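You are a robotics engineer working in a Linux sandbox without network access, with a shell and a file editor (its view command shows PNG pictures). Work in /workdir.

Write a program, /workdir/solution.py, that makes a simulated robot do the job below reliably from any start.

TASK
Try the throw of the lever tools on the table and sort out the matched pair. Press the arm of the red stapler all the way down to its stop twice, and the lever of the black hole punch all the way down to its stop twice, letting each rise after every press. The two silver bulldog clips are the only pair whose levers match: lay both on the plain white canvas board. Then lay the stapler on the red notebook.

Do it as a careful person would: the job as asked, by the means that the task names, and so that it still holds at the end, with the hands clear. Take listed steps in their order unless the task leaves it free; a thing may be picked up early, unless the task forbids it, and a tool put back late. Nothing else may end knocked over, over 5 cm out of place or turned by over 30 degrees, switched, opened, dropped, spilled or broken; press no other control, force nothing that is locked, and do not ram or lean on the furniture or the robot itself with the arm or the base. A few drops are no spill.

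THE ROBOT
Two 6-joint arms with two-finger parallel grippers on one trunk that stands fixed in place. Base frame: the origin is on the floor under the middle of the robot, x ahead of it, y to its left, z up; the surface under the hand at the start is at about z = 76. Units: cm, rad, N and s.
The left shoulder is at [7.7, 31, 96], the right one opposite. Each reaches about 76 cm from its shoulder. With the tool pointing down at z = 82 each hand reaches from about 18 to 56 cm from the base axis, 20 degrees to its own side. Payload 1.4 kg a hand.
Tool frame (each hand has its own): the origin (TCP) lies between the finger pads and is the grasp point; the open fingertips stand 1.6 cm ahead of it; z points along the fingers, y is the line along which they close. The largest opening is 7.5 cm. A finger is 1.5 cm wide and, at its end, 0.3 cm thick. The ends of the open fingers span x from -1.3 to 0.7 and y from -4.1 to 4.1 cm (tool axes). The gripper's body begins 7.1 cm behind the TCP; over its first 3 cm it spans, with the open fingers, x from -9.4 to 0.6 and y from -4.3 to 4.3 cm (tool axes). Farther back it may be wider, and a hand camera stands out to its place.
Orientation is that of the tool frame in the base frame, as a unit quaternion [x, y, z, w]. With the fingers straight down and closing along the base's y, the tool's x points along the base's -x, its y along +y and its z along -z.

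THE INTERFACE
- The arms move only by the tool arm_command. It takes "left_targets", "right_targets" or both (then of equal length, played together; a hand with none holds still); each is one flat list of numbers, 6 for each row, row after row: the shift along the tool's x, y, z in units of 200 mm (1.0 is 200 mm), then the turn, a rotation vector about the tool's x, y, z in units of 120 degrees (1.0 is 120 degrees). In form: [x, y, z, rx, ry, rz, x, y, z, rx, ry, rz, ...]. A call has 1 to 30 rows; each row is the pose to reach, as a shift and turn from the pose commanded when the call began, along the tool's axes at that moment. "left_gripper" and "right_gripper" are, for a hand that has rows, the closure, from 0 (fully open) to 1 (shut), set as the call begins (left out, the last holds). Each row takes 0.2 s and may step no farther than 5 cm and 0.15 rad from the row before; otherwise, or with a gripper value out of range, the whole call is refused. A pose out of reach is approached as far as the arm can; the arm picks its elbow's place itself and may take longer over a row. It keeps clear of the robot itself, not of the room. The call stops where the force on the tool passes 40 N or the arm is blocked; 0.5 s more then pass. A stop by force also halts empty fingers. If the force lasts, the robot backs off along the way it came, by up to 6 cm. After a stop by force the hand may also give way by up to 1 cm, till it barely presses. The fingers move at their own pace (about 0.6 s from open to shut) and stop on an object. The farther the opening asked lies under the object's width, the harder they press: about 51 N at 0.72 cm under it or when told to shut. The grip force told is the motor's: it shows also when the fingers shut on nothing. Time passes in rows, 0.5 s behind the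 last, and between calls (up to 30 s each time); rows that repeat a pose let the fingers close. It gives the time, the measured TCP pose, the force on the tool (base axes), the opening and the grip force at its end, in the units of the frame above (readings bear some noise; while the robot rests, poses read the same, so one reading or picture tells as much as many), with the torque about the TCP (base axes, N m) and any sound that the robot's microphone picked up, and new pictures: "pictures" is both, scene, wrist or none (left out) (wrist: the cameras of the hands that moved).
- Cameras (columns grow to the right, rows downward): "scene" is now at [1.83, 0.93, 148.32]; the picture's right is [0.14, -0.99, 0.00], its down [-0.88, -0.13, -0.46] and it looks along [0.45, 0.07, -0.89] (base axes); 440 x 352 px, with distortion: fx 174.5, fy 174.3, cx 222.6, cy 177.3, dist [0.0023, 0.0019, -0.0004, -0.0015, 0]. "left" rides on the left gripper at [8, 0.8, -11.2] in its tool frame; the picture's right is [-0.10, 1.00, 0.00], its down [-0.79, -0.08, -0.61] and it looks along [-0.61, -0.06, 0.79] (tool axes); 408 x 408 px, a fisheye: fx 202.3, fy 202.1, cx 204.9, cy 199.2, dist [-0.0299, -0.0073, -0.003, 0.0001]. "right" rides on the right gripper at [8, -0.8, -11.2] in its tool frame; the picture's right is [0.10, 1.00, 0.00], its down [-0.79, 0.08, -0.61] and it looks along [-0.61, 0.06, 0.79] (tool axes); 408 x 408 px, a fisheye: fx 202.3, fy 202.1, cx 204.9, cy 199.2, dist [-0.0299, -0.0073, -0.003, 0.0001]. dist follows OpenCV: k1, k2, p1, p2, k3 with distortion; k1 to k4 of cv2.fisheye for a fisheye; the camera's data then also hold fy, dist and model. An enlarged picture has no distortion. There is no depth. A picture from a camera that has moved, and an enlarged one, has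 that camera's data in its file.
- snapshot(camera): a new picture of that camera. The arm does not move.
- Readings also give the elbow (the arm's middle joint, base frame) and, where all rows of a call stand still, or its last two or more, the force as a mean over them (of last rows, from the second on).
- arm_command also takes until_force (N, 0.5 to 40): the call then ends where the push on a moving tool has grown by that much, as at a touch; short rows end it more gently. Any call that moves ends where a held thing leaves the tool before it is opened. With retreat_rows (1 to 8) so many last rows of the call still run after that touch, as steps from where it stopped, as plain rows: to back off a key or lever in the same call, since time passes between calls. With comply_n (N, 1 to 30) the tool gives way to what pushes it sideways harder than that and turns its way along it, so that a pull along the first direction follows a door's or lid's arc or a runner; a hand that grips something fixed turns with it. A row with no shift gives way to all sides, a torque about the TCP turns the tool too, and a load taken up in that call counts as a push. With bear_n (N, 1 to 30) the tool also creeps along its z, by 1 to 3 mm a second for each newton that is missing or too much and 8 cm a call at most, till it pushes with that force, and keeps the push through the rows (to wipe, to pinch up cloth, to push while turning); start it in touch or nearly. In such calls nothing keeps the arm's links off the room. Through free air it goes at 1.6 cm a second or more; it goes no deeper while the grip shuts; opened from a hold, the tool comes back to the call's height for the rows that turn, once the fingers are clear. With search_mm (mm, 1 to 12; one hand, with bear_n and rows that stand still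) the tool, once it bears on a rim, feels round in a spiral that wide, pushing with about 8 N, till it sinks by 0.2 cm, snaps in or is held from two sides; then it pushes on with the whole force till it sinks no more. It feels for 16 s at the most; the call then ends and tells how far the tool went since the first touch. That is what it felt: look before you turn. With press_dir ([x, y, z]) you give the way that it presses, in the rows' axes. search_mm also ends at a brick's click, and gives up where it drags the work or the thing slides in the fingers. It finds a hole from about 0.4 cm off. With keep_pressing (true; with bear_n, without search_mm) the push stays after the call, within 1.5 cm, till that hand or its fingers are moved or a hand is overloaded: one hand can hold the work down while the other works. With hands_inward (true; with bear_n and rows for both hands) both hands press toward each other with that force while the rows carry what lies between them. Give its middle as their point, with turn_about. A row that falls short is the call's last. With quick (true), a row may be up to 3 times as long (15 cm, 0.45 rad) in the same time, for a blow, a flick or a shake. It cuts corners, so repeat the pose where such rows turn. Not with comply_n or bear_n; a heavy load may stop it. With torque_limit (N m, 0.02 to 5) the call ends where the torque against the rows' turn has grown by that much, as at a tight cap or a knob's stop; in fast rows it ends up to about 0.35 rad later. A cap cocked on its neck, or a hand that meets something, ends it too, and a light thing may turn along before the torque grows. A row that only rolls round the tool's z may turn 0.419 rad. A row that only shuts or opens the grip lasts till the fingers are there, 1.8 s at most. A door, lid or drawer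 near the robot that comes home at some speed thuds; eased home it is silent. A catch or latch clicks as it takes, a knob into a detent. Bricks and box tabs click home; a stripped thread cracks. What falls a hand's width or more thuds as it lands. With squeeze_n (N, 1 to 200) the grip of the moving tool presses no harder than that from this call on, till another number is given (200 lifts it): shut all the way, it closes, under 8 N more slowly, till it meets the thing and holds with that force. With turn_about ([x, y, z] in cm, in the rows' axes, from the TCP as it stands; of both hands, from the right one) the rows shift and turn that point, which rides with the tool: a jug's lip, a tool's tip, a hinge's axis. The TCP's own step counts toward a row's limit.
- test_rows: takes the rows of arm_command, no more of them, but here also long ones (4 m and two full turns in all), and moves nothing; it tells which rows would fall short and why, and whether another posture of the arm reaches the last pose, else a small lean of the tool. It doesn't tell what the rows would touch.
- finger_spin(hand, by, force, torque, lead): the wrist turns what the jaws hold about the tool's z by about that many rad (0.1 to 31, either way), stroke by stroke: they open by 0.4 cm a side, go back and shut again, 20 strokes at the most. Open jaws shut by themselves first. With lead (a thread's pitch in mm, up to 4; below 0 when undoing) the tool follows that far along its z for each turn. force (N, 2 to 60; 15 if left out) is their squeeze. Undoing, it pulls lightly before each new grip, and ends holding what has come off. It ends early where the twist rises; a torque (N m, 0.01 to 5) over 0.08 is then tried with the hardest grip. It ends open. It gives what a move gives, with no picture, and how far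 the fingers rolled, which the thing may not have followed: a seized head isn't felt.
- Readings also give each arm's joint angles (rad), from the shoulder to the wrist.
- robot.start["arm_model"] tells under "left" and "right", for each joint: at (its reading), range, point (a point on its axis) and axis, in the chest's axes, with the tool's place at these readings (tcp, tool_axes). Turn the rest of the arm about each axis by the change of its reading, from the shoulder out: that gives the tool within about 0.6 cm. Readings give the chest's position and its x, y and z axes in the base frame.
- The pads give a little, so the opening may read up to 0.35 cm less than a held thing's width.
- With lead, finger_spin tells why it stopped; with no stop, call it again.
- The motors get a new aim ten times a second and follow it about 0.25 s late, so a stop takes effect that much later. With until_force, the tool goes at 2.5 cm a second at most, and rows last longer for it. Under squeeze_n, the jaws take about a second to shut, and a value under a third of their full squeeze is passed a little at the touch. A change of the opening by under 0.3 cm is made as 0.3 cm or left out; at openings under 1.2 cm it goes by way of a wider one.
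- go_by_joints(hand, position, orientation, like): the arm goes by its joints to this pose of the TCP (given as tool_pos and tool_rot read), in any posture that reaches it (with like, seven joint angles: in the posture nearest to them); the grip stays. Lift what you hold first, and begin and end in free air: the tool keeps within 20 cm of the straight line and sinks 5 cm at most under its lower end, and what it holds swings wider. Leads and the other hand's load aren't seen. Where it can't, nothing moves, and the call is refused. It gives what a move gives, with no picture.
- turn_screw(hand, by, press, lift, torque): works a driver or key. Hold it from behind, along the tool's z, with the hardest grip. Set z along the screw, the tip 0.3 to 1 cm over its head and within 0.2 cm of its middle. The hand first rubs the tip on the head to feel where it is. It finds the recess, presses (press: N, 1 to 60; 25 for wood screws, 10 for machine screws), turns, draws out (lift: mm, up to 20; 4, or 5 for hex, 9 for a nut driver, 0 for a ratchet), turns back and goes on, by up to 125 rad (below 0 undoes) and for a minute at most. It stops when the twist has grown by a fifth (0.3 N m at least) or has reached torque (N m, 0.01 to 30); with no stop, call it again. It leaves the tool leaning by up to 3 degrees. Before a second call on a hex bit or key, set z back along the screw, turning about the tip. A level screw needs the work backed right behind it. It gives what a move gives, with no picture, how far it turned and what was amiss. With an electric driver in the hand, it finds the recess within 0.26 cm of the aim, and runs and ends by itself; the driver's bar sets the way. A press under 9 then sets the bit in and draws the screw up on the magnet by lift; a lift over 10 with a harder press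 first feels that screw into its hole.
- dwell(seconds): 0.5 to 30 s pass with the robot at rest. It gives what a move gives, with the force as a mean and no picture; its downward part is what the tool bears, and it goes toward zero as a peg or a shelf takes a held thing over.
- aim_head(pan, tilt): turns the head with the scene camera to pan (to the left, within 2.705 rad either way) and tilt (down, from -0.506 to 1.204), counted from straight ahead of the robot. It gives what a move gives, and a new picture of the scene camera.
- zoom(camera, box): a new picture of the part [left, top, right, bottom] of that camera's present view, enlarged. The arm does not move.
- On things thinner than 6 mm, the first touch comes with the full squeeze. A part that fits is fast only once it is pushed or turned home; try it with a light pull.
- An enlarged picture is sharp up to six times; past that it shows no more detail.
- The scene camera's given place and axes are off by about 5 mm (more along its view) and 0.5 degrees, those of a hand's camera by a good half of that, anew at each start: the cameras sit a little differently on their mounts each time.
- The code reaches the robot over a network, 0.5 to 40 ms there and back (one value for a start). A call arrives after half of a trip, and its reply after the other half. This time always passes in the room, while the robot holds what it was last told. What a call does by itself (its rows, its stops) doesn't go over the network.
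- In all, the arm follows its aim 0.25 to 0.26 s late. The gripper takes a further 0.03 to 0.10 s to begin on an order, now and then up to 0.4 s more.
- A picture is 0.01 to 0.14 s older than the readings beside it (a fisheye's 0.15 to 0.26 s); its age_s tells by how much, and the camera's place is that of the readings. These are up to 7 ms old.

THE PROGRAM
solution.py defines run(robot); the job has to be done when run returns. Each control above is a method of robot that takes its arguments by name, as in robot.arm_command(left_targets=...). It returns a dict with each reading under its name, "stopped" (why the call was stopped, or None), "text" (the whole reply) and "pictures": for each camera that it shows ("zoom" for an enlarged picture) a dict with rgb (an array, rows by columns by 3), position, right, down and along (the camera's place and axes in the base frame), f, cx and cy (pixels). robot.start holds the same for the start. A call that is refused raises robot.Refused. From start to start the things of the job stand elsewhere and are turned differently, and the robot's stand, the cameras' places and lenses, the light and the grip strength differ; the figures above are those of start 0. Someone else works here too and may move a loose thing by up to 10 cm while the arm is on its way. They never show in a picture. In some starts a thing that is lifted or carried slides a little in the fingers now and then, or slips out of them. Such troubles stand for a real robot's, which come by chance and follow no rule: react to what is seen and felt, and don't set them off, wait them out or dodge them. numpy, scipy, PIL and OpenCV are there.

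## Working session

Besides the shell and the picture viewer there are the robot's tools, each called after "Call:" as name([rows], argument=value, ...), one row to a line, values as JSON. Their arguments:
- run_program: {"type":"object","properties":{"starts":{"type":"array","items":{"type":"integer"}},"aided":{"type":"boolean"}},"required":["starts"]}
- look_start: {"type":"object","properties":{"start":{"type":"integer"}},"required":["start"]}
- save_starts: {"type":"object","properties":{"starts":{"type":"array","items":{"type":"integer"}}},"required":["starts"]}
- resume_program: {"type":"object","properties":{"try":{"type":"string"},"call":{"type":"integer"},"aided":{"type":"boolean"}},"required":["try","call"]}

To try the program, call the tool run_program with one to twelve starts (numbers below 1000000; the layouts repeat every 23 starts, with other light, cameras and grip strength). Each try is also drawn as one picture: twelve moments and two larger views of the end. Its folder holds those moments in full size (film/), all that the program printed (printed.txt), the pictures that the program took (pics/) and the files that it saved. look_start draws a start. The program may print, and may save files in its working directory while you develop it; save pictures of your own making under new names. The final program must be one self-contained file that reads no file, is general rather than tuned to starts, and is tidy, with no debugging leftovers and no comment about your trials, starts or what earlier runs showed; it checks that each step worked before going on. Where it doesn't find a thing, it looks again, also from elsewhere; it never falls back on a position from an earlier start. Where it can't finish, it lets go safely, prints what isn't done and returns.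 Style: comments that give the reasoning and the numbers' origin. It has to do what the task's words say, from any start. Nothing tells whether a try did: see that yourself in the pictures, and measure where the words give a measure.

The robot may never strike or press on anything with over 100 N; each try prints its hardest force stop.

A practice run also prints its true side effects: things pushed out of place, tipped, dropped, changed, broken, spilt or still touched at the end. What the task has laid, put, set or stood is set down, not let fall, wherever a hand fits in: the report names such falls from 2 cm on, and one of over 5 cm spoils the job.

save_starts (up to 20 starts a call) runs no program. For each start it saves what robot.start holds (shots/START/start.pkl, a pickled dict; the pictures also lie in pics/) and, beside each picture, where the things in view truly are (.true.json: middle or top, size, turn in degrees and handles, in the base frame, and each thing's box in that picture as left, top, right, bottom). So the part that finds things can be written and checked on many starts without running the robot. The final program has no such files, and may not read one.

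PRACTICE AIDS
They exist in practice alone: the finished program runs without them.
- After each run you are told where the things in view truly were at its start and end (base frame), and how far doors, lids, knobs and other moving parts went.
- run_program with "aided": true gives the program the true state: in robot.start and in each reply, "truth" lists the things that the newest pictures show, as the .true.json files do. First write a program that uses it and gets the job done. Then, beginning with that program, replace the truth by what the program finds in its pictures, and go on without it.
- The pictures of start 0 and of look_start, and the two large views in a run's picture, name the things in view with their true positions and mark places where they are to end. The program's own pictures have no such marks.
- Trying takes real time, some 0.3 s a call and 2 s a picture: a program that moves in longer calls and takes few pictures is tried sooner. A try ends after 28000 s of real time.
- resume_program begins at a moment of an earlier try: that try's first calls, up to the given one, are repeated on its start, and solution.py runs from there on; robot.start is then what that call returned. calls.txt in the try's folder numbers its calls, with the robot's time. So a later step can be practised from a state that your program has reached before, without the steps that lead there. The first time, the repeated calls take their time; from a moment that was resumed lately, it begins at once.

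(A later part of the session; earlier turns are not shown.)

```bash
cd /workdir; cat src/5_plan.py
```

```text
# ---------------------------------------------------------------- planning

# The hand travels with its lowest point 3 cm over the tallest thing, the punch.
TRAVEL = TABLE + 12.5
# From this far over a grasp or a lever, the hand camera checks the thing a last time.
HOVER = 4.5
# The tool's point that goes to a lever: the middle of the shut fingertips.
FINGERTIP = np.array([-0.3, 0, 1.6])

# Where a lever is pressed (the thing's own x), its height there at rest and at its stop
# (9 and 16 degrees about hinges 11 and 6.5 cm away), and the push to be reached. The
# springs alone take 6 and 14 N.
LEVERS = {"stapler": (-4.8, 5.65, 3.95, 14.0), "hole punch": (-3.4, 7.1, 4.9, 23.0)}

# How things are held: the thing's own point, how far behind the fingertips it sits, the width
# there, the shifts along the thing and the tilts to choose from, and a cost.
HOLDS = [
    # A clip by its two ends, which leaves its lever alone.
    dict(kind="clip", point=(0.8, 0, 1.1), depth=0.6, width=5.1, shifts=(0, 0.8, -0.6),
         tilts=(0, -0.2, 0.15, 0.3, 0.45, 0.6), cost=0),
    # Where there is no room for that, by the ring of the handle that stands up.
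    dict(kind="clip", point=(-0.6, 0, 2.85), depth=0.7, width=1.7, shifts=(0,), tilts=(0, 0.2, 0.4), cost=5),
    # The stapler by the sides of its arm: so the camera has room when the hand tilts to reach far.
    dict(kind="stapler", point=(0.5, 0, 4.0), depth=1.6, width=3.6, shifts=(0, -1.5, 1.5, -3, 3),
         tilts=(0, 0.3, 0.5, 0.62, 0.72, 0.8, 0.87), cost=0),
]
# Heights to carry things at. The lowest clears the board or notebook even if the thing slides
# down in the fingers; one that slips out shouldn't fall more than 5 cm.
CARRY = {"clip": (2.2, 3.2, 4.5, 7.0, 9.5), "stapler": (4.0, 4.6, 7.0, 9.5)}
# To let go, the fingers open by this much.
RELEASE = 1.6
# Fingers that are closer than this hold nothing.
EMPTY = 0.4


class Obstacles:
    """The distance to the nearest thing on the table, on a grid of half a cm."""

    def __init__(self, table, things, without=None):
        heights = np.zeros(MAP_SIZE, np.float32)
        known = np.zeros(MAP_SIZE, bool)
        for kind, poses in things.items():
            for pose in poses:
                base = 0.0 if kind in TARGETS else support(things, pose)
                known |= cover(table, kind, pose, base)
                for _, corners in SHAPES[kind] if pose is not without and kind != "board" else ():
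                    part = np.zeros(MAP_SIZE, np.float32)
                    paint(part, project(table.cam, placed(corners * (1, 1, 0), pose)), base + corners[:, 2].max())
                    heights = np.maximum(heights, part)
        # Any other sizeable red or dark patch may be a paint tube or the like, 3 cm high.
        other = (np.maximum(table.colour["red"], table.colour["dark"]) > 0.5) & shrink(table.seen, 6) & ~grow(known, 6)
        self.things = self.distances(heights)
        self.clutter = self.distances(3.0 * grow(shrink(other, 6), 6))

    @staticmethod
    def distances(heights):
        filled = heights[::3, ::3, None] > np.arange(0.25, 14, 0.5)
        if not filled.any():
            return np.full(filled.shape, 20.0)
        return ndimage.distance_transform_edt(~filled, 0.5) - 0.25

    def clearance(self, points):
        """The least distance of points (..., n, 3) from anything. Clutter is only a guess, so
        it never counts as a certain collision."""
        cell = np.rint(np.stack([MAP_X[1] - points[..., 0], MAP_Y[1] - points[..., 1],
                                 points[..., 2] - TABLE - 0.25], -1) * 2).astype(int)
        cell = tuple(np.moveaxis(np.clip(cell, 0, np.array(self.things.shape) - 1), -1, 0))
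        return np.minimum(self.things[cell], np.maximum(self.clutter[cell], 0.6)).min(-1)

    def room(self, pose, points):
        """The clearance of the hand at these poses; its camera has to clear the table too."""
        camera = carried(HAND_CAMERA, pose)[..., 2].min(-1) - TABLE
        return np.minimum(self.clearance(carried(points, pose)), camera)


def strain(margin):
    """The cost of a joint margin: none from 0.3 rad on, forbidding under 0.04."""
    return np.where(margin < 0.04, np.inf, 4 * ramp(margin, 0.3, 0.04) ** 2)


def crowding(room):
    """The cost of a clearance: none from 2 cm on, forbidding under 0.3."""
    return np.where(room < 0.3, np.inf, 6 * ramp(room, 2.0, 0.3) ** 2)


def approach(pose):
    """The way down to a pose: at travel height, and at the hover."""
    hover = raised(pose, HOVER, 0.4)
    return raised(hover, np.maximum(TRAVEL - hover[..., 2], 0.5), 0.4), hover


def hand_pose(arm, point, pad, yaw, tilt):
    """The poses at which the tool's point pad is at point."""
    pose = np.stack(np.broadcast_arrays(*np.moveaxis(point, -1, 0), yaw, tilt), -1).astype(float)
    pose[..., :3] -= tool_axes(pose) @ np.asarray(pad, float)
    return arm.unwound(pose)


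def reach_cost(arm, pose, hand):
    return strain(np.min([arm.margin(p, hand) for p in (pose, *approach(pose))], 0))


def press_pose(arm, kind, thing, turned, tilt):
    """The shut fingertips just touching the lever; tilted, they touch with their rear corner."""
    x, height = LEVERS[kind][:2]
    return hand_pose(arm, placed((x, 0, height), thing) + np.multiply.outer(np.sin(tilt), UP),
                     FINGERTIP, thing[2] + turned, tilt)


def wariness(failures, arm, turned, tilt):
    """The cost of ways (the arm, the hand's turn against the thing, its tilt) that are like
    ones that have failed."""
    return sum(0.4 + (np.cos(turned - old_turned) > 0.9) * (0.6 + 1.5 * (np.abs(tilt - old_tilt) < 0.1))
               for old_arm, old_turned, old_tilt in failures if old_arm is arm)


def plan_press(arms, kind, thing, obstacles, failures):
    """Returns the arm, and the hand's turn against the thing and its tilt."""
    turned, tilt = np.mgrid[0:2 * np.pi:np.pi / 12, 0:0.7:0.13].reshape(2, -1)
    options = []
    for arm in arms:
        pose = press_pose(arm, kind, thing, turned, tilt)
        # Upright is best; so is the fingertips' 2 cm edge lying across the lever.
        cost = (reach_cost(arm, pose, hand_points(0)) + crowding(obstacles.room(raised(pose, -2.5), hand_points(0)))
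                + 5 * tilt + 0.7 * np.abs(np.cos(turned)) + wariness(failures, arm, turned, tilt)
                + 0.02 * np.hypot(*(thing - arm.root)[:2]))
        options += zip(cost, [arm] * len(cost), turned, tilt)
    for cost, arm, turned, tilt in sorted(options, key=lambda option: option[0])[:60]:
        pose = press_pose(arm, kind, thing, turned, tilt)
        # At the stop the command lies up to 7 cm under the point of first touch.
        if np.isfinite(cost) and arm.reaches(0, *approach(pose), raised(pose, -7)):
            return arm, turned, tilt
    raise Setback(f"no hand reaches the {kind}")


class Grasp:
    """One way to hold a thing: with which arm, which way round, where and how tilted."""

    def __init__(self, arm, hold, flip, shift, tilt):
        self.arm, self.flip, self.tilt = arm, flip, tilt
        self.kind, self.width = hold["kind"], hold["width"]
        self.cost = hold["cost"] + 2 * tilt ** 2 + (0.5 if self.kind == "stapler" else 1.2) * abs(shift)
        self.pad = FINGERTIP - hold["depth"] * UP
        # Closer to its hinge, the stapler's arm is lower.
        self.point = np.array(hold["point"]) + shift * np.array([1, 0, -0.12])
        # The fingertips' lower corner stays 0.5 cm up, or it would drag the board along.
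        self.point[2] = max(self.point[2], 0.5 + hold["depth"] * np.cos(tilt) + abs(np.sin(tilt)))
        pose = self.pose(np.zeros(3), 0.0)
        self.parts = [(corners + TABLE * UP - pose[:3]) @ tool_axes(pose) for _, corners in SHAPES[self.kind]]
        # The corners of the parts, and points between them, stand for the thing in collisions.
        self.points = np.concatenate([share * part + (1 - share) * np.roll(part, 2, 0)
                                      for part in self.parts for share in (1, 0.67, 0.33)])

    def pose(self, thing, base):
        """The hand's poses for a thing at poses (..., 3) on a surface base over the table."""
        point = spin(self.point, thing[..., 2]) + np.stack(np.broadcast_arrays(
            thing[..., 0], thing[..., 1], TABLE + base), -1)
        return hand_pose(self.arm, point, self.pad, thing[..., 2] + self.flip, self.tilt)

    def pick_cost(self, pose, obstacles):
        """The cost of taking the thing at these poses of the hand, and the opening to come with.
        Wide open, the fingers forgive most; where room is scarce they come narrower."""
        openings = np.minimum(self.width + np.array([3.9 if self.kind == "stapler" else 2.4, 1.6, 1.0]), 7.5)
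        descent = np.linspace(pose, approach(pose)[1], 4)
        costs = np.array([extra + reach_cost(self.arm, pose, hand) + crowding(obstacles.room(descent, hand).min(0))
                          for extra, hand in zip((0, 0.7, 2), map(hand_points, openings))])
        return self.cost + costs.min(0), openings[costs.argmin(0)]

    def best_berths(self, spots, costs, base, obstacles):
        """The cheapest few places among spots to set the thing down, as (cost, spot)."""
        ends, hand = self.pose(spots, base), hand_points(self.width + RELEASE)
        # The bare geometry sorts out most poses; only the best of the rest get the full check.
        angles = self.arm.solve(ends[:, :3], tool_axes(ends))[0]
        rough = costs + strain(np.minimum(angles - JOINT_LOW, JOINT_HIGH - angles).min(-1) + 0.05)
        few = np.argsort(rough)[:np.isfinite(rough).sum()]
        # The thing's own clearance is taken above the notebook that it is laid on.
        crowded = crowding(obstacles.clearance(carried(self.points, ends[few]) + 2 * UP * (base > 1)))
        order = np.argsort(rough[few] + crowded)[:150]
        few = few[order]
        total = costs[few] + crowded[order] + reach_cost(self.arm, ends[few], hand) + crowding(
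            obstacles.room(ends[few], hand))
        return [(total[i], spots[few[i]]) for i in np.argsort(total)[:12:2] if np.isfinite(total[i])]


def all_grasps(arms, kind):
    return [Grasp(arm, hold, flip, shift, tilt) for hold in HOLDS if hold["kind"] == kind for arm in arms
            for flip in (0, np.pi) for shift in hold["shifts"] for tilt in hold["tilts"]]


def footprint(kind, pose):
    return spin(FOOTPRINTS[kind], pose[..., None, 2]) + pose[..., None, :2]


def lies_on(kind, pose, target, target_pose):
    """A clip has to be wholly on the board; the stapler may jut out a little at one end."""
    return inset(footprint(kind, pose), target, target_pose).min() > {"clip": -0.1, "stapler": -2.8}[kind]


def berths(kind, target, target_pose, other):
    """Poses for a thing on its target, and their costs. other: a clip that is yet to come."""
    (half_x, half_y), _ = TARGETS[target]
    local = np.mgrid[-half_x + 2:half_x - 1.9, -half_y + 2:half_y - 1.9:0.8, 0:2 * np.pi:np.pi / 12].reshape(3, -1).T
    poses = spin(local, target_pose[2]) + target_pose
    inside = inset(footprint(kind, poses), target, target_pose).min(-1)
    cost = 1.5 * (2 - np.minimum(inside, 2)) + 3 * np.maximum(0.5 - inside, 0) + 0.05 * np.hypot(*local.T[:2])
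    cost[inside < {"clip": 0.5, "stapler": -2.0}[kind]] = np.inf
    if other is not None:
        # The first clip keeps to one half of the board, best the one far from the second.
        lengthwise = footprint(kind, local)[..., 1] * np.sign(local[:, 1:2])
        cost += np.where(lengthwise.min(-1) < 0.9, 20, 0) - 0.15 * np.hypot(*(poses - other).T[:2])
    return poses[np.isfinite(cost)], cost[np.isfinite(cost)] - cost.min()


def among(things, spot):
    """Between the things of the job the table is bare; farther out there is clutter, or no table."""
    hull = cv2.convexHull(np.array([pose[:2] for poses in things.values() for pose in poses], np.float32))
    return cv2.pointPolygonTest(hull, tuple(spot[:2]), True) > -3


def plan_route(grasp, start, end, obstacles, things):
    """The cheapest level way between two hand poses: low, so that a thing that slips doesn't
    fall far, and round what is in the way. Returns the cost and the poses to pass."""
    hand = hand_points(grasp.width)
    points = np.r_[hand, grasp.points]
    across = spin(np.r_[(end - start)[:2], 0], np.pi / 2)
    across = np.r_[across / (np.linalg.norm(across) + 1e-6), 0, 0]
    level = grasp.pose(np.zeros(3), 0.0)[2]
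    best = np.inf, None
    for height in CARRY[grasp.kind]:
        first, last = raised(start, level + height - start[2]), raised(end, level + height - end[2])
        for detour in (0, 4, -4, 8, -8, 13, -13):
            cost = 0.3 * height + 4 * (height > 5) + 0.1 * abs(detour)
            middle = grasp.arm.unwound((first + last) / 2 + detour * across)
            if cost >= best[0] or (detour and not among(things, middle)):
                continue
            path = np.r_[np.linspace(first, middle, 16), np.linspace(middle, last, 16)]
            cost += strain(grasp.arm.margin(path, hand).min()) + crowding(obstacles.room(path, points).min())
            if cost < best[0]:
                best = cost, (first, middle, last)
    return best


def plan_transfer(grasps, thing, spots, costs, base, obstacles, things, failures):
    """The best way to bring a thing to one of spots, on a surface of height base. Returns its
    cost and (grasp, opening, spot, route), which is None if there is no way."""
    options, floor = [], support(things, thing)
    for grasp in grasps:
        start = grasp.pose(thing, floor)
        cost, opening = grasp.pick_cost(start, obstacles)
        if np.isfinite(cost):
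            cost += wariness(failures, grasp.arm, grasp.flip, grasp.tilt)
            turning = 0.15 * np.abs(grasp.pose(spots, base)[:, 3] - start[3])
            options += [(cost + extra, grasp, opening, spot)
                        for extra, spot in grasp.best_berths(spots, costs + turning, base, obstacles)]
    plans = []
    for cost, grasp, opening, spot in sorted(options, key=lambda option: option[0])[:60]:
        if len(plans) < 8 or cost < min(plan[0] for plan in plans):
            extra, route = plan_route(grasp, grasp.pose(thing, floor), grasp.pose(spot, base), obstacles, things)
            if route:
                plans.append((cost + extra, (grasp, opening, spot, route)))
    for cost, (grasp, opening, spot, route) in sorted(plans, key=lambda plan: plan[0]):
        start, end = grasp.pose(thing, floor), grasp.pose(spot, base)
        if grasp.arm.reaches(opening, *approach(start), start, *route, raised(end, -0.5), *approach(end)[::-1]):
            DEBUG("plan", grasp.kind, cost, grasp.arm.name, grasp.width, grasp.flip, grasp.point, grasp.tilt, opening, spot.round(2), np.round(route, 1).tolist())
            return cost, (grasp, opening, spot, route)
    return np.inf, None


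def stopovers(grasps, spots, costs, base, obstacles, things):
    """Poses on the bare table where a thing can be put down and taken anew, by the other hand
    or at another tilt, and the cost of going on from each to one of spots."""
    kind = grasps[0].kind
    places = [place for place in np.mgrid[26:60:2.5, -25:26:2.5].reshape(2, -1).T if among(things, place)]
    poses = np.array([(*place, yaw) for place in places for yaw in np.arange(0, 2 * np.pi, np.pi / 6)])
    # Points all over the thing's underside have to keep 1.5 cm from everything.
    underside = np.concatenate([share * footprint(kind, poses) + (1 - share) * poses[:, None, :2]
                                for share in (1, 0.67, 0.33)], 1)
    free = obstacles.clearance(np.insert(underside, 2, TABLE + 0.3, -1)) > 1.5
    free &= (inset(underside, "board", things["board"][0]) < -1.5).all(-1)
    poses, onward = poses[free], np.full(free.sum(), np.inf)
    finishes = [(grasp.cost + cost, cost, grasp) for grasp in grasps
                for cost, _ in grasp.best_berths(spots, costs, base, obstacles)[:1]]
    for _, cost, grasp in sorted(finishes, key=lambda finish: finish[0])[:8]:
        onward = np.minimum(onward, cost + grasp.pick_cost(grasp.pose(poses, 0.0), obstacles)[0])
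    return poses[np.isfinite(onward)], onward[np.isfinite(onward)]


def plan_laying(arms, kind, thing, target, other, obstacles, things, failures):
    """The next move toward laying a thing on its target: (grasp, opening, spot, route)."""
    grasps, base = all_grasps(arms, kind), TARGETS[target][1]
    spots, costs = berths(kind, target, things[target][0], other)
    cost, plan = plan_transfer(grasps, thing, spots, costs, base, obstacles, things, failures)
    # A second pick is worth it only if the direct way is impossible or very tight.
    if cost > 10:
        halfway = stopovers(grasps, spots, costs, base, obstacles, things)
        relay_cost, relay = plan_transfer(grasps, thing, *halfway, 0.0, obstacles, things, failures)
        if relay_cost + 4 < cost:
            plan = relay
    if plan is None:
        raise Setback(f"no hand can bring the {kind} to the {target}")
    return plan
```

```bash
cd /workdir; cat src/6_job.py
```

```text
# ---------------------------------------------------------------- the job

# The upward force at which a thing counts as set down. Going down, friction alone reads up
# to 3.5 N; the stapler's weight takes 2.5 N off that. It takes 15 N to work it by this grip.
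TOUCH = {"clip": 4.5, "stapler": 2.5}


class Job:
    def __init__(self, robot):
        self.robot = robot
        self.hands = [Hand(name, robot) for name in ("left", "right")]
        self.table, self.things = None, {}
        self.presses = {"stapler": 0, "hole punch": 0}
        self.laid = {"clip": 0, "stapler": 0}
        # The ways in which each kind of thing has been taken on without success.
        self.failures = {kind: [] for kind in SHAPES}

    # -- looking

    def withdraw(self, hand):
        """Up from the things, then aside, out of the head camera's way."""
        aside = np.array([24, 43 * hand.side, TABLE + 21, 0.4 * hand.side, 0.15])
        if np.abs(hand.aim - aside).max() < 2.5:
            return
        if hand.aim[2] < TRAVEL - 0.5:
            self.try_moves(hand, raised(hand.aim, TRAVEL - hand.aim[2], 0.4), pace=2)
        self.try_moves(hand, aside, rest=1, opening=7.5)
        hand.resync()

    @staticmethod
    def try_moves(hand, pose, **options):
        """A move that may fall short at a joint's end; it is then taken up from there."""
        for _ in range(3):
            with suppress(Setback):
                return hand.move(pose, **options)

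    def survey(self, pan=0.0, tilt=1.0):
        """Maps the table with the head camera and finds the things on it."""
        for hand in self.hands:
            self.withdraw(hand)
        whole = self.robot.aim_head(pan=pan, tilt=tilt)["pictures"]["scene"]
        tiles, size = [], whole["rgb"].shape[1::-1]
        for xs in ((MAP_X[0] + 2, 52), (47, MAP_X[1])):
            for ys in ((MAP_Y[0] + 2, 3), (-3, MAP_Y[1] - 2)):
                corners = np.clip(project(whole, [(x, y, TABLE) for x in xs for y in ys]), 0, size)
                box = np.r_[np.floor(corners.min(0)), np.ceil(corners.max(0))].astype(int)
                tiles.append(self.robot.zoom(camera="scene", box=box.tolist())["pictures"]["zoom"])
        self.table = make_map(whole, tiles)
        self.things = find_things(self.table, self.things)
        DEBUG("things", {k: np.round(v, 2).tolist() for k, v in self.things.items()})
        DEBUG_VIEW(self.table, [(k, p, 0 if k in TARGETS else support(self.things, p)) for k, v in self.things.items() for p in v])

    def look_from_above(self, hand, y=12.0, yaw=0.0):
        hand.move(np.array([36, y * hand.side, TABLE + 16, yaw * hand.side, 0.1]), rest=2, opening=7.5, picture=True)
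        return hand.look(self.table)

    def find(self, *kinds):
        """Surveys the table; what is missing is sought again with the hands' cameras."""
        def missing():
            return [kind for kind in kinds if len(self.things[kind]) < (2 if kind == "clip" else 1)]

        self.survey()
        for hand in self.hands:
            if not hand.sightings:
                self.look_from_above(hand)
                self.withdraw(hand)
        if missing():
            self.survey(pan=0.25, tilt=0.9)
        for hand, y, yaw in [(hand, *place) for place in ((22, 0.0), (8, -0.9)) for hand in self.hands]:
            if not missing():
                return
            found = find_things(self.look_from_above(hand, y, yaw).top_down(), {})
            self.withdraw(hand)
            for kind in missing():
                new = [pose for pose in found[kind]
                       if all(np.hypot(*(pose - old)[:2]) > 3 for old in self.things[kind])]
                self.things[kind] = (self.things[kind] + new)[:2 if kind == "clip" else 1]
        if missing():
            raise Setback("can't find the " + " or the ".join(missing()))

    def confirm(self, view, kind, pose, base):
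        """The thing's pose from close by. Raises if it is no longer where it was seen."""
        likeness, seen = refine(view, kind, pose, base)
        DEBUG("confirm", kind, round(likeness, 2), (seen - pose).round(2))
        DEBUG_VIEW(view, [(kind, pose, base), (kind, seen, base)])
        # The held stapler hides much of the notebook, which makes that fit less sure.
        leeway = {"notebook": 2.0, "stapler": 1.6}.get(kind, 1.2)
        if likeness < FOUND - 0.13 or np.hypot(*(seen - pose)[:2]) > leeway or abs(seen[2] - pose[2]) > 0.2:
            raise Setback(f"the {kind} is not where it was")
        return seen

    def come_over(self, hand, pose, opening, kind, thing):
        """Brings the hand to the hover over pose, and returns the thing's pose seen from there."""
        high, hover = approach(pose)
        hand.move(high, opening=opening)
        hand.move(hover, pace=1.5, rest=2, picture=True)
        return self.confirm(hand.look(self.table), kind, thing, support(self.things, thing))

    # -- pressing

    def press_twice(self, kind):
        thing = self.things[kind][0]
        obstacles = Obstacles(self.table, self.things, without=thing)
        hand, turned, tilt = plan_press(self.hands, kind, thing, obstacles, self.failures[kind])
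        DEBUG("press plan", hand.name, turned, tilt)
        self.failures[kind].append((hand, turned, tilt))
        base = support(self.things, thing)
        while self.presses[kind] < 2:
            pose = raised(press_pose(hand, kind, thing, turned, tilt), base)
            thing = self.come_over(hand, pose, 0, kind, thing)
            self.press(hand, kind, raised(press_pose(hand, kind, thing, turned, tilt), base))
        self.failures[kind].clear()

    def press(self, hand, kind, touch):
        """One stroke down to the stop and up again. The arm is a spring of about 4 N/cm, so
        the command goes on, a cm at a time, until more force brings no more travel."""
        _, top, bottom, firm = LEVERS[kind]
        ready = raised(touch, 1.2)
        hand.move(ready, pace=1.0, rest=1)
        hand.settle(ready)
        stroke, home = [], False
        try:
            for depth in np.arange(1.0, 15.0):
                hand.move(raised(touch, -depth), pace=0.6, rest=2)
                offset, force = hand.position() - touch[:3], hand.push()
                stroke.append((force, -offset[2]))
                if -offset[2] > top - bottom + 1.2 or np.hypot(*offset[:2]) > 2.0:
                    raise Setback(f"the fingers missed the {kind}'s lever")
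                # A thud under the fingers is the lever on its stop, whatever comes after.
                home |= force > 5 and "thud" in str(hand.reply.get("heard"))
                # At the stop, 4 N more move the hand by under 0.25 cm; on the spring alone
                # they move it by 0.7 cm or more.
                lighter = [travel for push, travel in stroke if push < force - 4]
                if force > firm and lighter and stroke[-1][1] - lighter[-1] < 0.35:
                    DEBUG("stroke", np.round(stroke, 2).tolist())
                    home |= stroke[-1][1] > top - bottom - 1.0
                    break
                if force > 33:
                    break
            if not home:
                raise Setback(f"the {kind}'s lever didn't reach its stop")
        finally:
            self.presses[kind] += int(home)
            # Slowly up and off the lever, which rises under the fingers.
            hand.move(raised(touch, 2.0), pace=1.2, rest=2)

    # -- carrying

    def transfer(self, kind, thing, target, other=None):
        obstacles = Obstacles(self.table, self.things, without=thing)
        grasp, opening, spot, route = plan_laying(self.hands, kind, thing, target, other, obstacles,
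                                                  self.things, self.failures[kind])
        base = support(self.things, spot)
        hand, floor = grasp.arm, support(self.things, thing)
        self.failures[kind].append((hand, grasp.flip, grasp.tilt))
        seen = self.come_over(hand, grasp.pose(thing, floor), opening, kind, thing)
        start, end = grasp.pose(seen, floor), grasp.pose(spot, base)
        self.pick(grasp, start, opening)
        lifted, middle, over = raised(start, route[0][2] - start[2]), *route[1:]
        try:
            hand.move(lifted, pace=1.0, rest=1)
            hand.settle(lifted, 0.4)
            hand.move(middle, over, pace=1.8, rest=2, picture=True)
            if hand.opening() < EMPTY:
                raise Setback(f"the {kind} has slipped out")
            view = hand.look(self.table, grasp.parts)
            if base:
                self.confirm(view, target, self.things[target][0], 0.0)
            hand.move(over, rest=1)
            hand.settle(over, 0.3)
        except Setback:
            self.put_back(grasp, start, lifted, middle, over)
            raise
        self.set_down(grasp, end)
        self.failures[kind].clear()
        self.things[kind] = [spot if pose is thing else pose for pose in self.things[kind]]

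    def pick(self, grasp, pose, opening):
        hand = grasp.arm
        # The last correction sideways is made before the fingers are beside the thing.
        near = raised(pose, 2.2, 0.4)
        hand.move(near, pace=1.0, rest=1)
        hand.settle(near, 0.25)
        hand.move(pose, pace=0.7, rest=1)
        hand.settle(pose, 0.3)
        hand.grip(0)
        DEBUG("gripped", hand.opening())
        # A clip that is taken by its barrel alone is 0.7 cm narrower, and holds as well.
        if not -0.9 < hand.opening() - grasp.width < 0.5:
            hand.grip(opening)
            raise Setback(f"the fingers didn't get the {grasp.kind} squarely")

    def put_back(self, grasp, start, lifted, middle, over):
        """The way just come is known to be free; the thing goes back until all is seen anew."""
        hand = grasp.arm
        if hand.opening() > EMPTY and np.hypot(*(hand.aim - over)[:2]) < np.hypot(*(middle - over)[:2]):
            self.try_moves(hand, middle, pace=1.8)
        if hand.opening() > EMPTY:
            self.try_moves(hand, lifted, pace=1.8, rest=1)
        if hand.opening() > EMPTY:
            self.set_down(grasp, start)
        else:
            # A thin wire might still be between the fingers; it mustn't be taken up high.
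            hand.grip(RELEASE)

    @staticmethod
    def set_down(grasp, pose):
        """The thing may have slid down in the fingers, so the hand goes down by feel. Should
        the arm stop on the way, that is a touch too."""
        hand = grasp.arm
        with suppress(Setback):
            for height in np.arange(hand.aim[2] - pose[2] - 0.5, -3.0, -0.5):
                hand.move(raised(pose, height), pace=0.6, rest=2)
                if hand.push() > TOUCH[grasp.kind] or hand.position()[2] < pose[2] - 0.3:
                    break
        hand.grip(grasp.width + RELEASE)
        hand.resync()
        hand.move(raised(hand.aim, HOVER, 0.4), pace=1.0)

    # -- the order of the steps

    def next_step(self):
        """Looks, and does the first step that is still open. Returns False if there is none."""
        for kind, count in self.presses.items():
            if count < 2:
                self.find(*self.presses)
                self.press_twice(kind)
                return True
        self.find(*SHAPES)
        board, notebook, stapler = (self.things[kind][0] for kind in ("board", "notebook", "stapler"))
        loose = [clip for clip in self.things["clip"] if not lies_on("clip", clip, "board", board)]
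        self.laid = {"clip": 2 - len(loose), "stapler": int(lies_on("stapler", stapler, "notebook", notebook))}
        if loose:
            # The nearer clip first, which frees the way for the other; after two failures, the other.
            loose.sort(key=lambda clip: np.hypot(*(clip - board)[:2]), reverse=len(self.failures["clip"]) % 4 > 1)
            self.transfer("clip", loose[0], "board", *loose[1:])
        elif not self.laid["stapler"]:
            self.transfer("stapler", stapler, "notebook")
        else:
            return False
        return True

    def undone(self):
        return ([f"the {kind} was pressed {count} of 2 times" for kind, count in self.presses.items() if count < 2]
                + [f"{self.laid['clip']} of 2 clips seen on the board"] * (self.laid["clip"] < 2)
                + ["the stapler was not seen on the notebook"] * (not self.laid["stapler"]))


def run(robot):
    job = Job(robot)
    # The job takes five steps and a last look, or a few more where a thing is taken anew.
    # The rest is for steps that have to be repeated.
    for _ in range(18):
        try:
            if not job.next_step():
                print("Done: both levers pressed twice, both clips on the board, the stapler on the notebook.")
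                return
        except (Setback, robot.Refused) as trouble:
            print("Setback:", trouble)
            DEBUG("SETBACK", trouble)
    for hand in job.hands:
        job.withdraw(hand)
    print("Not done:", "; ".join(job.undone()))
```

```bash
cd /workdir; cat src/2_cam.py src/3_find.py
```

```text
# ---------------------------------------------------------------- cameras

# The mapped part of the table covers all that the arms reach in front of the robot.
MAP_X, MAP_Y, MAP_SCALE = (12.0, 88.0), (-48.0, 48.0), 6.0
MAP_SIZE = (int(np.ptp(MAP_X) * MAP_SCALE), int(np.ptp(MAP_Y) * MAP_SCALE))


def project(cam, points):
    """Pixels (column, row) of points. The head camera's slight distortion is left out:
    everything is measured in its enlarged pictures, which have none."""
    d = np.asarray(points, float) - cam["position"]
    x, y, z = d @ cam["right"], d @ cam["down"], d @ cam["along"]
    if cam.get("model") == "fisheye":
        r = np.hypot(x, y) + 1e-9
        angle = np.minimum(np.arctan2(r, z), 1.5)
        scale = angle * np.polyval([*cam["dist"][::-1], 1], angle ** 2) / r
    else:
        scale = 1 / np.maximum(z, 1e-3)
    return np.stack([cam["cx"] + cam["f"] * x * scale,
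                     cam["cy"] + cam.get("fy", cam["f"]) * y * scale], -1)


def rays(cam, pixels):
    x = (pixels[..., 0] - cam["cx"]) / cam["f"]
    y = (pixels[..., 1] - cam["cy"]) / cam.get("fy", cam["f"])
    z = np.ones_like(x)
    if cam.get("model") == "fisheye":
        r = angle = np.hypot(x, y) + 1e-9
        for _ in range(6):
            angle = np.minimum(r / np.polyval([*cam["dist"][::-1], 1], angle ** 2), 1.5)
        z = r / np.tan(angle)
    return np.stack([x, y, z], -1) @ np.array([cam["right"], cam["down"], cam["along"]])


def on_table(cam, pixels):
    """Where the rays of these pixels meet the table."""
    ray = rays(cam, pixels)
    return cam["position"] + ray * (TABLE - cam["position"][2]) / np.minimum(ray[..., 2:], -1e-3)


def pixel_grid(shape):
    return np.dstack(np.meshgrid(np.arange(shape[1]), np.arange(shape[0]))).astype(float)


def looking_down(eye):
    """A made-up camera at eye whose picture of the table is the map."""
    return {"position": np.asarray(eye, float), "right": np.array([0.0, -1, 0]),
            "down": np.array([-1.0, 0, 0]), "along": -UP, "f": MAP_SCALE * (eye[2] - TABLE),
            "cx": (MAP_Y[1] - eye[1]) * MAP_SCALE, "cy": (MAP_X[1] - eye[0]) * MAP_SCALE}


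MAP_POINTS = on_table(looking_down((0, 0, 150)), pixel_grid(MAP_SIZE))


def sample(cam, image, points):
    """What cam's image shows at a grid of points; 0 outside it."""
    pixels = project(cam, points).astype(np.float32)
    return cv2.remap(image.astype(np.float32), pixels[..., 0], pixels[..., 1], cv2.INTER_LINEAR)


def shifted(cam, change):
    """The camera moved by change[:3] and turned by the rotation vector change[3:]."""
    axes = {name: turn(change[3:]) @ cam[name] for name in ("right", "down", "along")}
    return {**cam, **axes, "position": cam["position"] + change[:3]}


def blur(image, sigma):
    return cv2.GaussianBlur(image.astype(np.float32), (0, 0), sigma)


def grow(mask, radius):
    disc = cv2.getStructuringElement(cv2.MORPH_ELLIPSE, (2 * int(radius) + 1,) * 2)
    return cv2.dilate(mask.astype(np.uint8), disc) > 0


def shrink(mask, radius):
    return ~grow(~mask, radius)


def paint(image, pixels, value):
    """Fills the convex hull of pixels, to a sixteenth of a pixel."""
    hull = cv2.convexHull(np.rint(np.clip(pixels, -2000, 2000) * 16).astype(np.int32))
    cv2.fillConvexPoly(image, hull, value, cv2.LINE_8, 4)


def edges(image, strong):
    """Edge direction as a doubled angle, so that it makes no difference which side is the
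    lighter; its length tends to 1 for slopes over strong."""
    gx, gy = cv2.Sobel(image, -1, 1, 0) / 8, cv2.Sobel(image, -1, 0, 1) / 8
    xx, yy, xy = (np.atleast_3d(g).mean(2) for g in (gx * gx, gy * gy, gx * gy))
    power = xx + yy + 1e-9
    return np.dstack([xx - yy, 2 * xy]) * (np.tanh(np.sqrt(power) / strong) / power)[..., None]


class View:
    """A picture made ready for finding things. Its colours are given as multiples of the
    table's wood, which takes out each camera's brightness and cast."""

    def __init__(self, cam, colours, seen):
        self.cam, self.colours, self.seen = cam, colours, seen
        # The 0.04 keeps the grain of black pixels from looking like colour.
        r, g, b = cv2.split(np.log(blur(colours, 0.7) + 0.04) - np.float32(np.log(1.04)))
        # In these logarithms, (r - g, b - g) is (-0.19, 0.28) for grey and white, (-0.13,
        # 0.20) for the paper, (0.52, 0.26) for the stapler and (0.28, 0.29) for the glossy
        # notebook. So redness is 0 for all that is wood, paper or grey.
        redness = (r - g) + 0.65 * (b - g)
        lit = ramp(r, -1.1, -0.8)
        red = ramp(redness, 0.14, 0.28) * lit
        grey = ramp(b - g, 0.13, 0.22) * ramp(-r, -0.02, 0.15)
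        dark = np.maximum(ramp(-r, 0.45, 0.8), grey) * (1 - red)
        self.colour = {
            "red": red,
            "scarlet": ramp(redness, 0.25, 0.45) * lit,
            "dark": dark,
            "white": ramp(b, 0.2, 0.4) * (1 - red) * (0.5 + 0.5 * ramp(b - g, 0.2, 0.25)),
        }
        # Lightness and hue, scaled so that shadows and the wood's grain stay under about 0.5.
        self.tone = np.dstack([r / 0.6, (r - g) / 0.2, (b - g) / 0.2])
        self.edges = edges(np.log(blur(colours, 0.9) + 0.2), 0.035)

    def top_down(self):
        return View(looking_down(self.cam["position"]), sample(self.cam, self.colours, MAP_POINTS),
                    sample(self.cam, self.seen, MAP_POINTS) > 0.99)


def make_map(whole, tiles):
    """Joins the head camera's enlarged pictures into one View from above."""
    overview = sample(whole, whole["rgb"], MAP_POINTS)
    rgb, weight = 1e-3 * overview, 1e-3
    for tile in tiles:
        part = sample(tile, tile["rgb"], MAP_POINTS)
        inside = sample(tile, np.ones(tile["rgb"].shape[:2]), MAP_POINTS) > 0.999
        # Each picture has an exposure of its own.
        usable = inside & (overview.min(2) > 40) & (overview.max(2) < 245)
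        part *= np.median(overview[usable] / (part[usable] + 0.1), 0)
        feather = cv2.distanceTransform(inside.astype(np.uint8), cv2.DIST_L1, 3).clip(0, 30)[..., None]
        rgb, weight = rgb + feather * part, weight + feather
    rgb /= weight
    # Of the bright pixels, the wood is the third that has the least blue.
    bright = rgb[rgb[..., 0] > 0.6 * np.percentile(rgb[..., 0], 85)]
    yellowness = bright[:, 1] / (bright[:, 2] + 1)
    low, high = np.percentile(yellowness, (65, 90))
    colours = rgb / np.median(bright[(yellowness > low) & (yellowness < high)], 0)
    # The table is the hull of the largest bright region. The dark beyond its edge is left
    # out, or it would pass for part of a clip lying there.
    regions, _ = ndimage.label(shrink(blur(colours[..., 0], 1) > 0.6, 2))
    largest = regions == 1 + np.bincount(regions.ravel())[1:].argmax()
    table = np.zeros(MAP_SIZE, np.uint8)
    paint(table, np.argwhere(largest)[:, ::-1], 1)
    return View(looking_down(whole["position"]), colours, table > 0)


def mount_error(shots):
    """How far a hand camera truly sits from its given place, in the tool's axes: the shift at
    which the edges of the open fingers, dark against the table, are where the pictures show
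    them. shots: pictures, each with the tool's position and axes."""
    finger, outward = [], []
    for sign, corners in zip((-1, 1), FINGER_EDGES):
        finger += [np.linspace(a, b, 6, endpoint=False) for a, b in zip(corners, corners[1:])]
        outward += [(0, 0.12 * sign, 0)] * 6 * (len(corners) - 1)
    points, outward = (np.r_[part, part * (1, -1, 1)] for part in (np.concatenate(finger), np.array(outward)))
    best = np.zeros(3)
    for step in (0.15, 0.04):
        shifts = best + step * np.mgrid[-10:11, -7:8, -12:13].reshape(3, -1).T
        contrast = 0
        for cam, position, axes in shots:
            light = blur(cam["rgb"].mean(2), 0.8)
            for sign in (1, -1):
                contrast += sign * sample(cam, light, (points + sign * outward - shifts[:, None]) @ axes.T + position)
        best = shifts[contrast.sum(1).argmax()]
    return best


def texture(colours):
    """Grain and spots, without shading and at an even contrast."""
    log = np.log(colours + 0.07)
    return np.tanh((blur(log, 1.2) - blur(log, 4.5)) / 0.04)


def match_patches(cam, detail, usable, table, reach):
    """Compares patches of a hand picture with the map as cam would see it. Returns their
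    middles and, for each, the likeness at all shifts up to reach pixels."""
    half = 10
    points = on_table(cam, pixel_grid(usable.shape))
    # Beyond 55 cm the table is seen at too flat an angle.
    known = (sample(table.cam, table.seen, points) > 0.99) & (
        np.linalg.norm(points - cam["position"], axis=2) < 55)
    expected = texture(sample(table.cam, table.colours, points)) * shrink(known, 3)[..., None]
    expected = np.pad(expected, ((reach, reach), (reach, reach), (0, 0)))
    good = shrink(usable & known, half + 2)
    middles = [(x, y) for y in range(half, good.shape[0] - half, 12)
               for x in range(half, good.shape[1] - half, 12) if good[y, x]]
    far = half + 1 + 2 * reach
    likeness = [cv2.matchTemplate(expected[y - half:y + far, x - half:x + far],
                                  detail[y - half:y + half + 1, x - half:x + half + 1],
                                  cv2.TM_CCOEFF_NORMED) for x, y in middles]
    return np.array(middles), np.array(likeness)


def peak(likeness):
    """The best shift to a fraction of a pixel, and a weight matrix that is small along the
    wood's grain, where the shift is not determined. None if nothing matches."""
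    row, col = np.unravel_index(likeness.argmax(), likeness.shape)
    if likeness[row, col] < 0.45 or min(row, col) == 0 or max(row, col) == len(likeness) - 1:
        return None
    q = likeness[row - 1:row + 2, col - 1:col + 2]
    slope = np.array([q[1, 2] - q[1, 0], q[2, 1] - q[0, 1]]) / 2
    mixed = (q[2, 2] + q[0, 0] - q[0, 2] - q[2, 0]) / 4
    sharpness, axes = np.linalg.eigh(-np.array([[q[1, 2] + q[1, 0] - 2 * q[1, 1], mixed],
                                                [mixed, q[2, 1] + q[0, 1] - 2 * q[1, 1]]]))
    sharpness = np.maximum(sharpness, 1e-3)
    shift = np.array([col, row]) - len(likeness) // 2 + np.clip(axes @ (slope @ axes / sharpness), -1, 1)
    return shift, (axes * np.sqrt(sharpness / 0.1)) @ axes.T


def register(cam, usable, table):
    """The change of a hand camera's pose that makes its picture agree with the map, or None."""
    detail = texture(cam["rgb"] / np.float32(170))
    # First a vote among all turns up to 7 degrees, which move the picture by up to 28 px.
    reach = 28
    middles, likeness = match_patches(cam, detail, usable, table, reach)
    if len(middles) < 20:
        return None
    points = on_table(cam, middles)
    flow = np.stack([(project(shifted(cam, 1e-3 * axis), points) - middles) / 1e-3
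                     for axis in np.eye(6)[3:]], -1)
    turns = np.radians(np.mgrid[-7:7.1:0.5, -7:7.1:0.5, -7:7.1:0.5].reshape(3, -1).T)
    at = np.clip(np.rint(reach - np.einsum("pij,tj->tpi", flow, turns)), 0, 2 * reach).astype(int)
    votes = ndimage.maximum_filter(np.maximum(likeness, 0) ** 2, (1, 3, 3))
    change = np.r_[0, 0, 0, turns[votes[np.arange(len(middles)), at[..., 1], at[..., 0]].sum(1).argmax()]]
    # Then all six values. Things that stand up from the table fall out as outliers.
    for reach in (7, 4):
        guess = shifted(cam, change)
        middles, likeness = match_patches(guess, detail, usable, table, reach)
        matches = [(middle, *found) for middle, found in zip(middles, map(peak, likeness)) if found]
        if len(matches) < 20:
            return None
        middles, shifts, weights = map(np.array, zip(*matches))
        points = on_table(guess, middles + shifts)

        def misfit(trial):
            error = np.einsum("pij,pj->pi", weights, project(shifted(cam, trial), points) - middles)
            return np.r_[error.ravel(), 0.5 * trial[:3]]

        fit = least_squares(misfit, change, loss="cauchy", f_scale=0.5, x_scale=[0.3] * 3 + [0.01] * 3)
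        change = fit.x
    agreeing = np.linalg.norm(fit.fun[:-3].reshape(-1, 2), axis=1) < 1
    return change if agreeing.sum() >= 20 and agreeing.mean() > 0.5 else None


# ---------------------------------------------------------------- finding things

# Least likeness at which a thing counts as found. The things themselves score 0.62 to 0.95,
# the clutter on the table up to 0.5.
FOUND = 0.55


class Outline:
    """How a thing at a pose would look in a camera, within a window of its picture."""

    def __init__(self, cam, kind, pose, base=0.0):
        parts = [(colour, project(cam, placed(corners + base * UP, pose))) for colour, corners in SHAPES[kind]]
        corners = np.clip(np.concatenate([pixels for _, pixels in parts]), -100, 700)
        # The thing is compared with a rim of about 0.9 cm around it.
        rim = int(np.clip(0.9 * np.linalg.norm(np.ptp(project(cam, placed([(0, 0, 0), (0, 0.7, 0), (0.7, 0, 0)], pose)), axis=0)), 3, 10))
        self.low = np.floor(corners.min(0)).astype(int) - rim - 1
        self.size = np.ceil(corners.max(0)).astype(int) + rim + 2 - self.low
        self.names = list(dict.fromkeys(colour for colour, _ in parts))
        # Drawn three times too large and then reduced, so that the edges lie between pixels.
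        labels = np.zeros(3 * self.size[::-1], np.uint8)
        for colour, pixels in parts:
            paint(labels, 3 * (pixels - self.low) + 1, 1 + self.names.index(colour))
        self.areas = np.dstack([cv2.resize((labels == 1 + i).astype(np.float32), tuple(self.size),
                                           interpolation=cv2.INTER_AREA) for i in range(len(self.names))])
        whole = self.areas.sum(2)
        self.rim = grow(whole > 0.5, rim) * (1 - whole)
        self.edges = edges(blur(self.areas, 0.6), 0.5)

    def window(self, image, spare):
        image = image.view(np.uint8) if image.dtype == bool else image
        return cv2.warpAffine(image, np.c_[np.eye(2), spare - self.low], tuple(self.size + 2 * spare),
                              flags=cv2.INTER_NEAREST).astype(np.float32)

    def showing(self, view, name, spare):
        """How much each pixel of the window looks like that colour. Bright steel has none of
        its own: it is what differs from the ground around it, being darker or greyer."""
        if name != "metal":
            return self.window(view.colour[name], spare)
        tone, around = self.window(view.tone, spare), self.window(view.seen, spare) > 0
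        around &= np.pad(self.areas[..., 0], spare) == 0
        ground = np.median(tone[around], 0) if around.any() else 0
        return ramp(np.linalg.norm(tone - ground, axis=2), 0.5, 1.1)

    def likeness(self, view, spare=0):
        """From 0 to 1, for all shifts up to spare pixels: half of it for the colours being
        inside the outline and not around it, half for edges that run along it."""
        seen = self.window(view.seen, spare)

        def total(image, weights):
            if spare:
                return cv2.matchTemplate(image, weights.astype(np.float32), cv2.TM_CCORR)
            return np.array([[(image * weights).sum()]])

        def share(value, weights):
            # What is hidden doesn't count, but at least half of the thing has to show.
            return value / np.maximum(total(seen, weights), 0.5 * weights.sum() + 1e-6)

        whole, colour = self.areas.sum(2), 0
        for name, area in zip(self.names, np.moveaxis(self.areas, 2, 0)):
            image = self.showing(view, name, spare).astype(np.float32) * seen
            colour += share(total(image, area), whole) - (
                share(total(image, self.rim), self.rim) * area.sum() / (whole.sum() + 1e-6))
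        along = total(self.window(view.edges, spare) * seen[..., None], self.edges)
        return (colour + share(along, np.linalg.norm(self.edges, axis=2))) / 2


def refine(view, kind, pose, base=0.0, steps=(0.4, 0.2, 0.1)):
    """Climbs from pose to the best fit nearby. Returns the likeness and the pose."""
    def likeness(trial):
        return Outline(view.cam, kind, trial, base).likeness(view).item()

    # A turn is scaled so that it moves the thing's ends as far as a shift does.
    radius = max(np.abs(corners[:, :2]).max() for _, corners in SHAPES[kind])
    moves = [s * m for m in np.diag([1, 1, 1 / radius]) for s in (1, -1)]
    best = likeness(pose), np.array(pose, float)
    for step in steps:
        for _ in range(6):
            trials = [best[1] + step * spin(move, pose[2]) for move in moves]
            better = max(((likeness(trial), trial) for trial in trials), key=lambda fit: fit[0])
            if better[0] <= best[0]:
                break
            best = better
    return best


def fit_near(view, kind, spot, base=0.0):
    """The best fit at any yaw within a few cm of spot, in a view from above."""
    spare = int(MAP_SCALE * (2 if kind == "clip" else 4))
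    fits = []
    for yaw in np.radians(np.arange(0, 180 if kind in TARGETS else 360, 10 if kind == "clip" else 6)):
        likeness = Outline(view.cam, kind, (*spot, yaw), base).likeness(view, spare)
        shift = np.array(np.unravel_index(likeness.argmax(), likeness.shape)) - spare
        fits.append((likeness.max(), (*(spot - shift / MAP_SCALE), yaw)))
    fits.sort(reverse=True)
    if fits[0][0] < 0.6 * FOUND:
        return fits[0][0], np.array(fits[0][1])
    # An outline can fit nearly as well the other way round, so the best such pose competes.
    other = next(pose for _, pose in fits if abs(wrap(pose[2] - fits[0][1][2])) > 0.7)
    return max((refine(view, kind, pose, base) for pose in (fits[0][1], other)), key=lambda fit: fit[0])


def within_reach(kind, spot):
    """Nothing of the job is out of the arms' reach, while much clutter is."""
    x, y = spot[..., 0], np.abs(spot[..., 1])
    return (np.hypot(x - 6, y - 30) < {"clip": 66, "notebook": 90}.get(kind, 74)) & (y < 42.5)


def likely_spots(view, kind, free, count):
    """The strongest patches of the thing's main colour and about its size."""
    width = {"clip": 1.2, "stapler": 1.5}.get(kind, 3.0) * MAP_SCALE
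    image = view.colour["dark" if kind == "clip" else SHAPES[kind][-1][0]] * free
    if kind == "board":
        # The paper is nearly as white, but a little darker in blue. Clips on it are filled in.
        image = cv2.morphologyEx(image * blur(view.colours[..., 2], 4), cv2.MORPH_CLOSE, np.ones((27, 27)))
    strength = blur(image, width) - 0.5 * blur(image, 2.5 * width)
    strength *= within_reach(kind, MAP_POINTS)
    spots = []
    for _ in range(count):
        row, col = np.unravel_index(strength.argmax(), strength.shape)
        if strength[row, col] < 0.08:
            break
        spots.append(MAP_POINTS[row, col, :2])
        cv2.circle(strength, (int(col), int(row)), int(2.5 * width), 0, -1)
    return spots


def cover(view, kind, pose, base=0.0):
    """The pixels of a view that a thing hides."""
    mask = np.zeros(view.seen.shape, np.uint8)
    for _, corners in SHAPES[kind]:
        paint(mask, project(view.cam, placed(corners + base * UP, pose)), 1)
    return mask > 0


def inset(points, target, pose):
    """How far points (..., 2) lie inside the edges of the board or notebook."""
    return (TARGETS[target][0] - np.abs(spin(points - pose[:2], -pose[2]))).min(-1)


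def support(things, spot):
    """Height above the table of the surface at spot."""
    return max([height for target, (_, height) in TARGETS.items()
                for pose in things.get(target, ()) if inset(np.asarray(spot[:2]), target, pose) > 0], default=0.0)


def find_things(view, hints):
    """All things of the job in a view from above, as lists of poses by kind. hints are
    where things were seen or laid last; they have to fit too, but are preferred a little."""
    things, free = {}, view.seen.copy()
    for kind, wanted, tries in (("notebook", 1, 3), ("board", 1, 4), ("hole punch", 1, 3),
                                ("stapler", 1, 6), ("clip", 2, 10)):
        fits = [refine(view, kind, pose, support(things, pose)) for pose in hints.get(kind, ())]
        fits = [(likeness + 0.05, pose) for likeness, pose in fits]
        if sum(likeness > FOUND + 0.15 for likeness, _ in fits) < wanted:
            fits += [fit_near(view, kind, spot, support(things, spot))
                     for spot in likely_spots(view, kind, free, tries)]
        things[kind] = []
        for likeness, pose in sorted(fits, key=lambda fit: -fit[0]):
            DEBUG("fit", kind, round(float(likeness), 2), np.round(pose, 2))
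            hidden = cover(view, kind, pose, support(things, pose))
            apart = all(np.hypot(*(pose - other)[:2]) > 2.5 for other in things[kind])
            # A clip's outline also fits parts of the larger dark things.
            alone = kind != "clip" or (hidden & free).sum() > 0.5 * hidden.sum()
            if likeness > FOUND and apart and alone and within_reach(kind, pose) and len(things[kind]) < wanted:
                things[kind].append(pose)
                if kind in ("hole punch", "stapler"):
                    free &= ~grow(hidden, 3)
    return things
```

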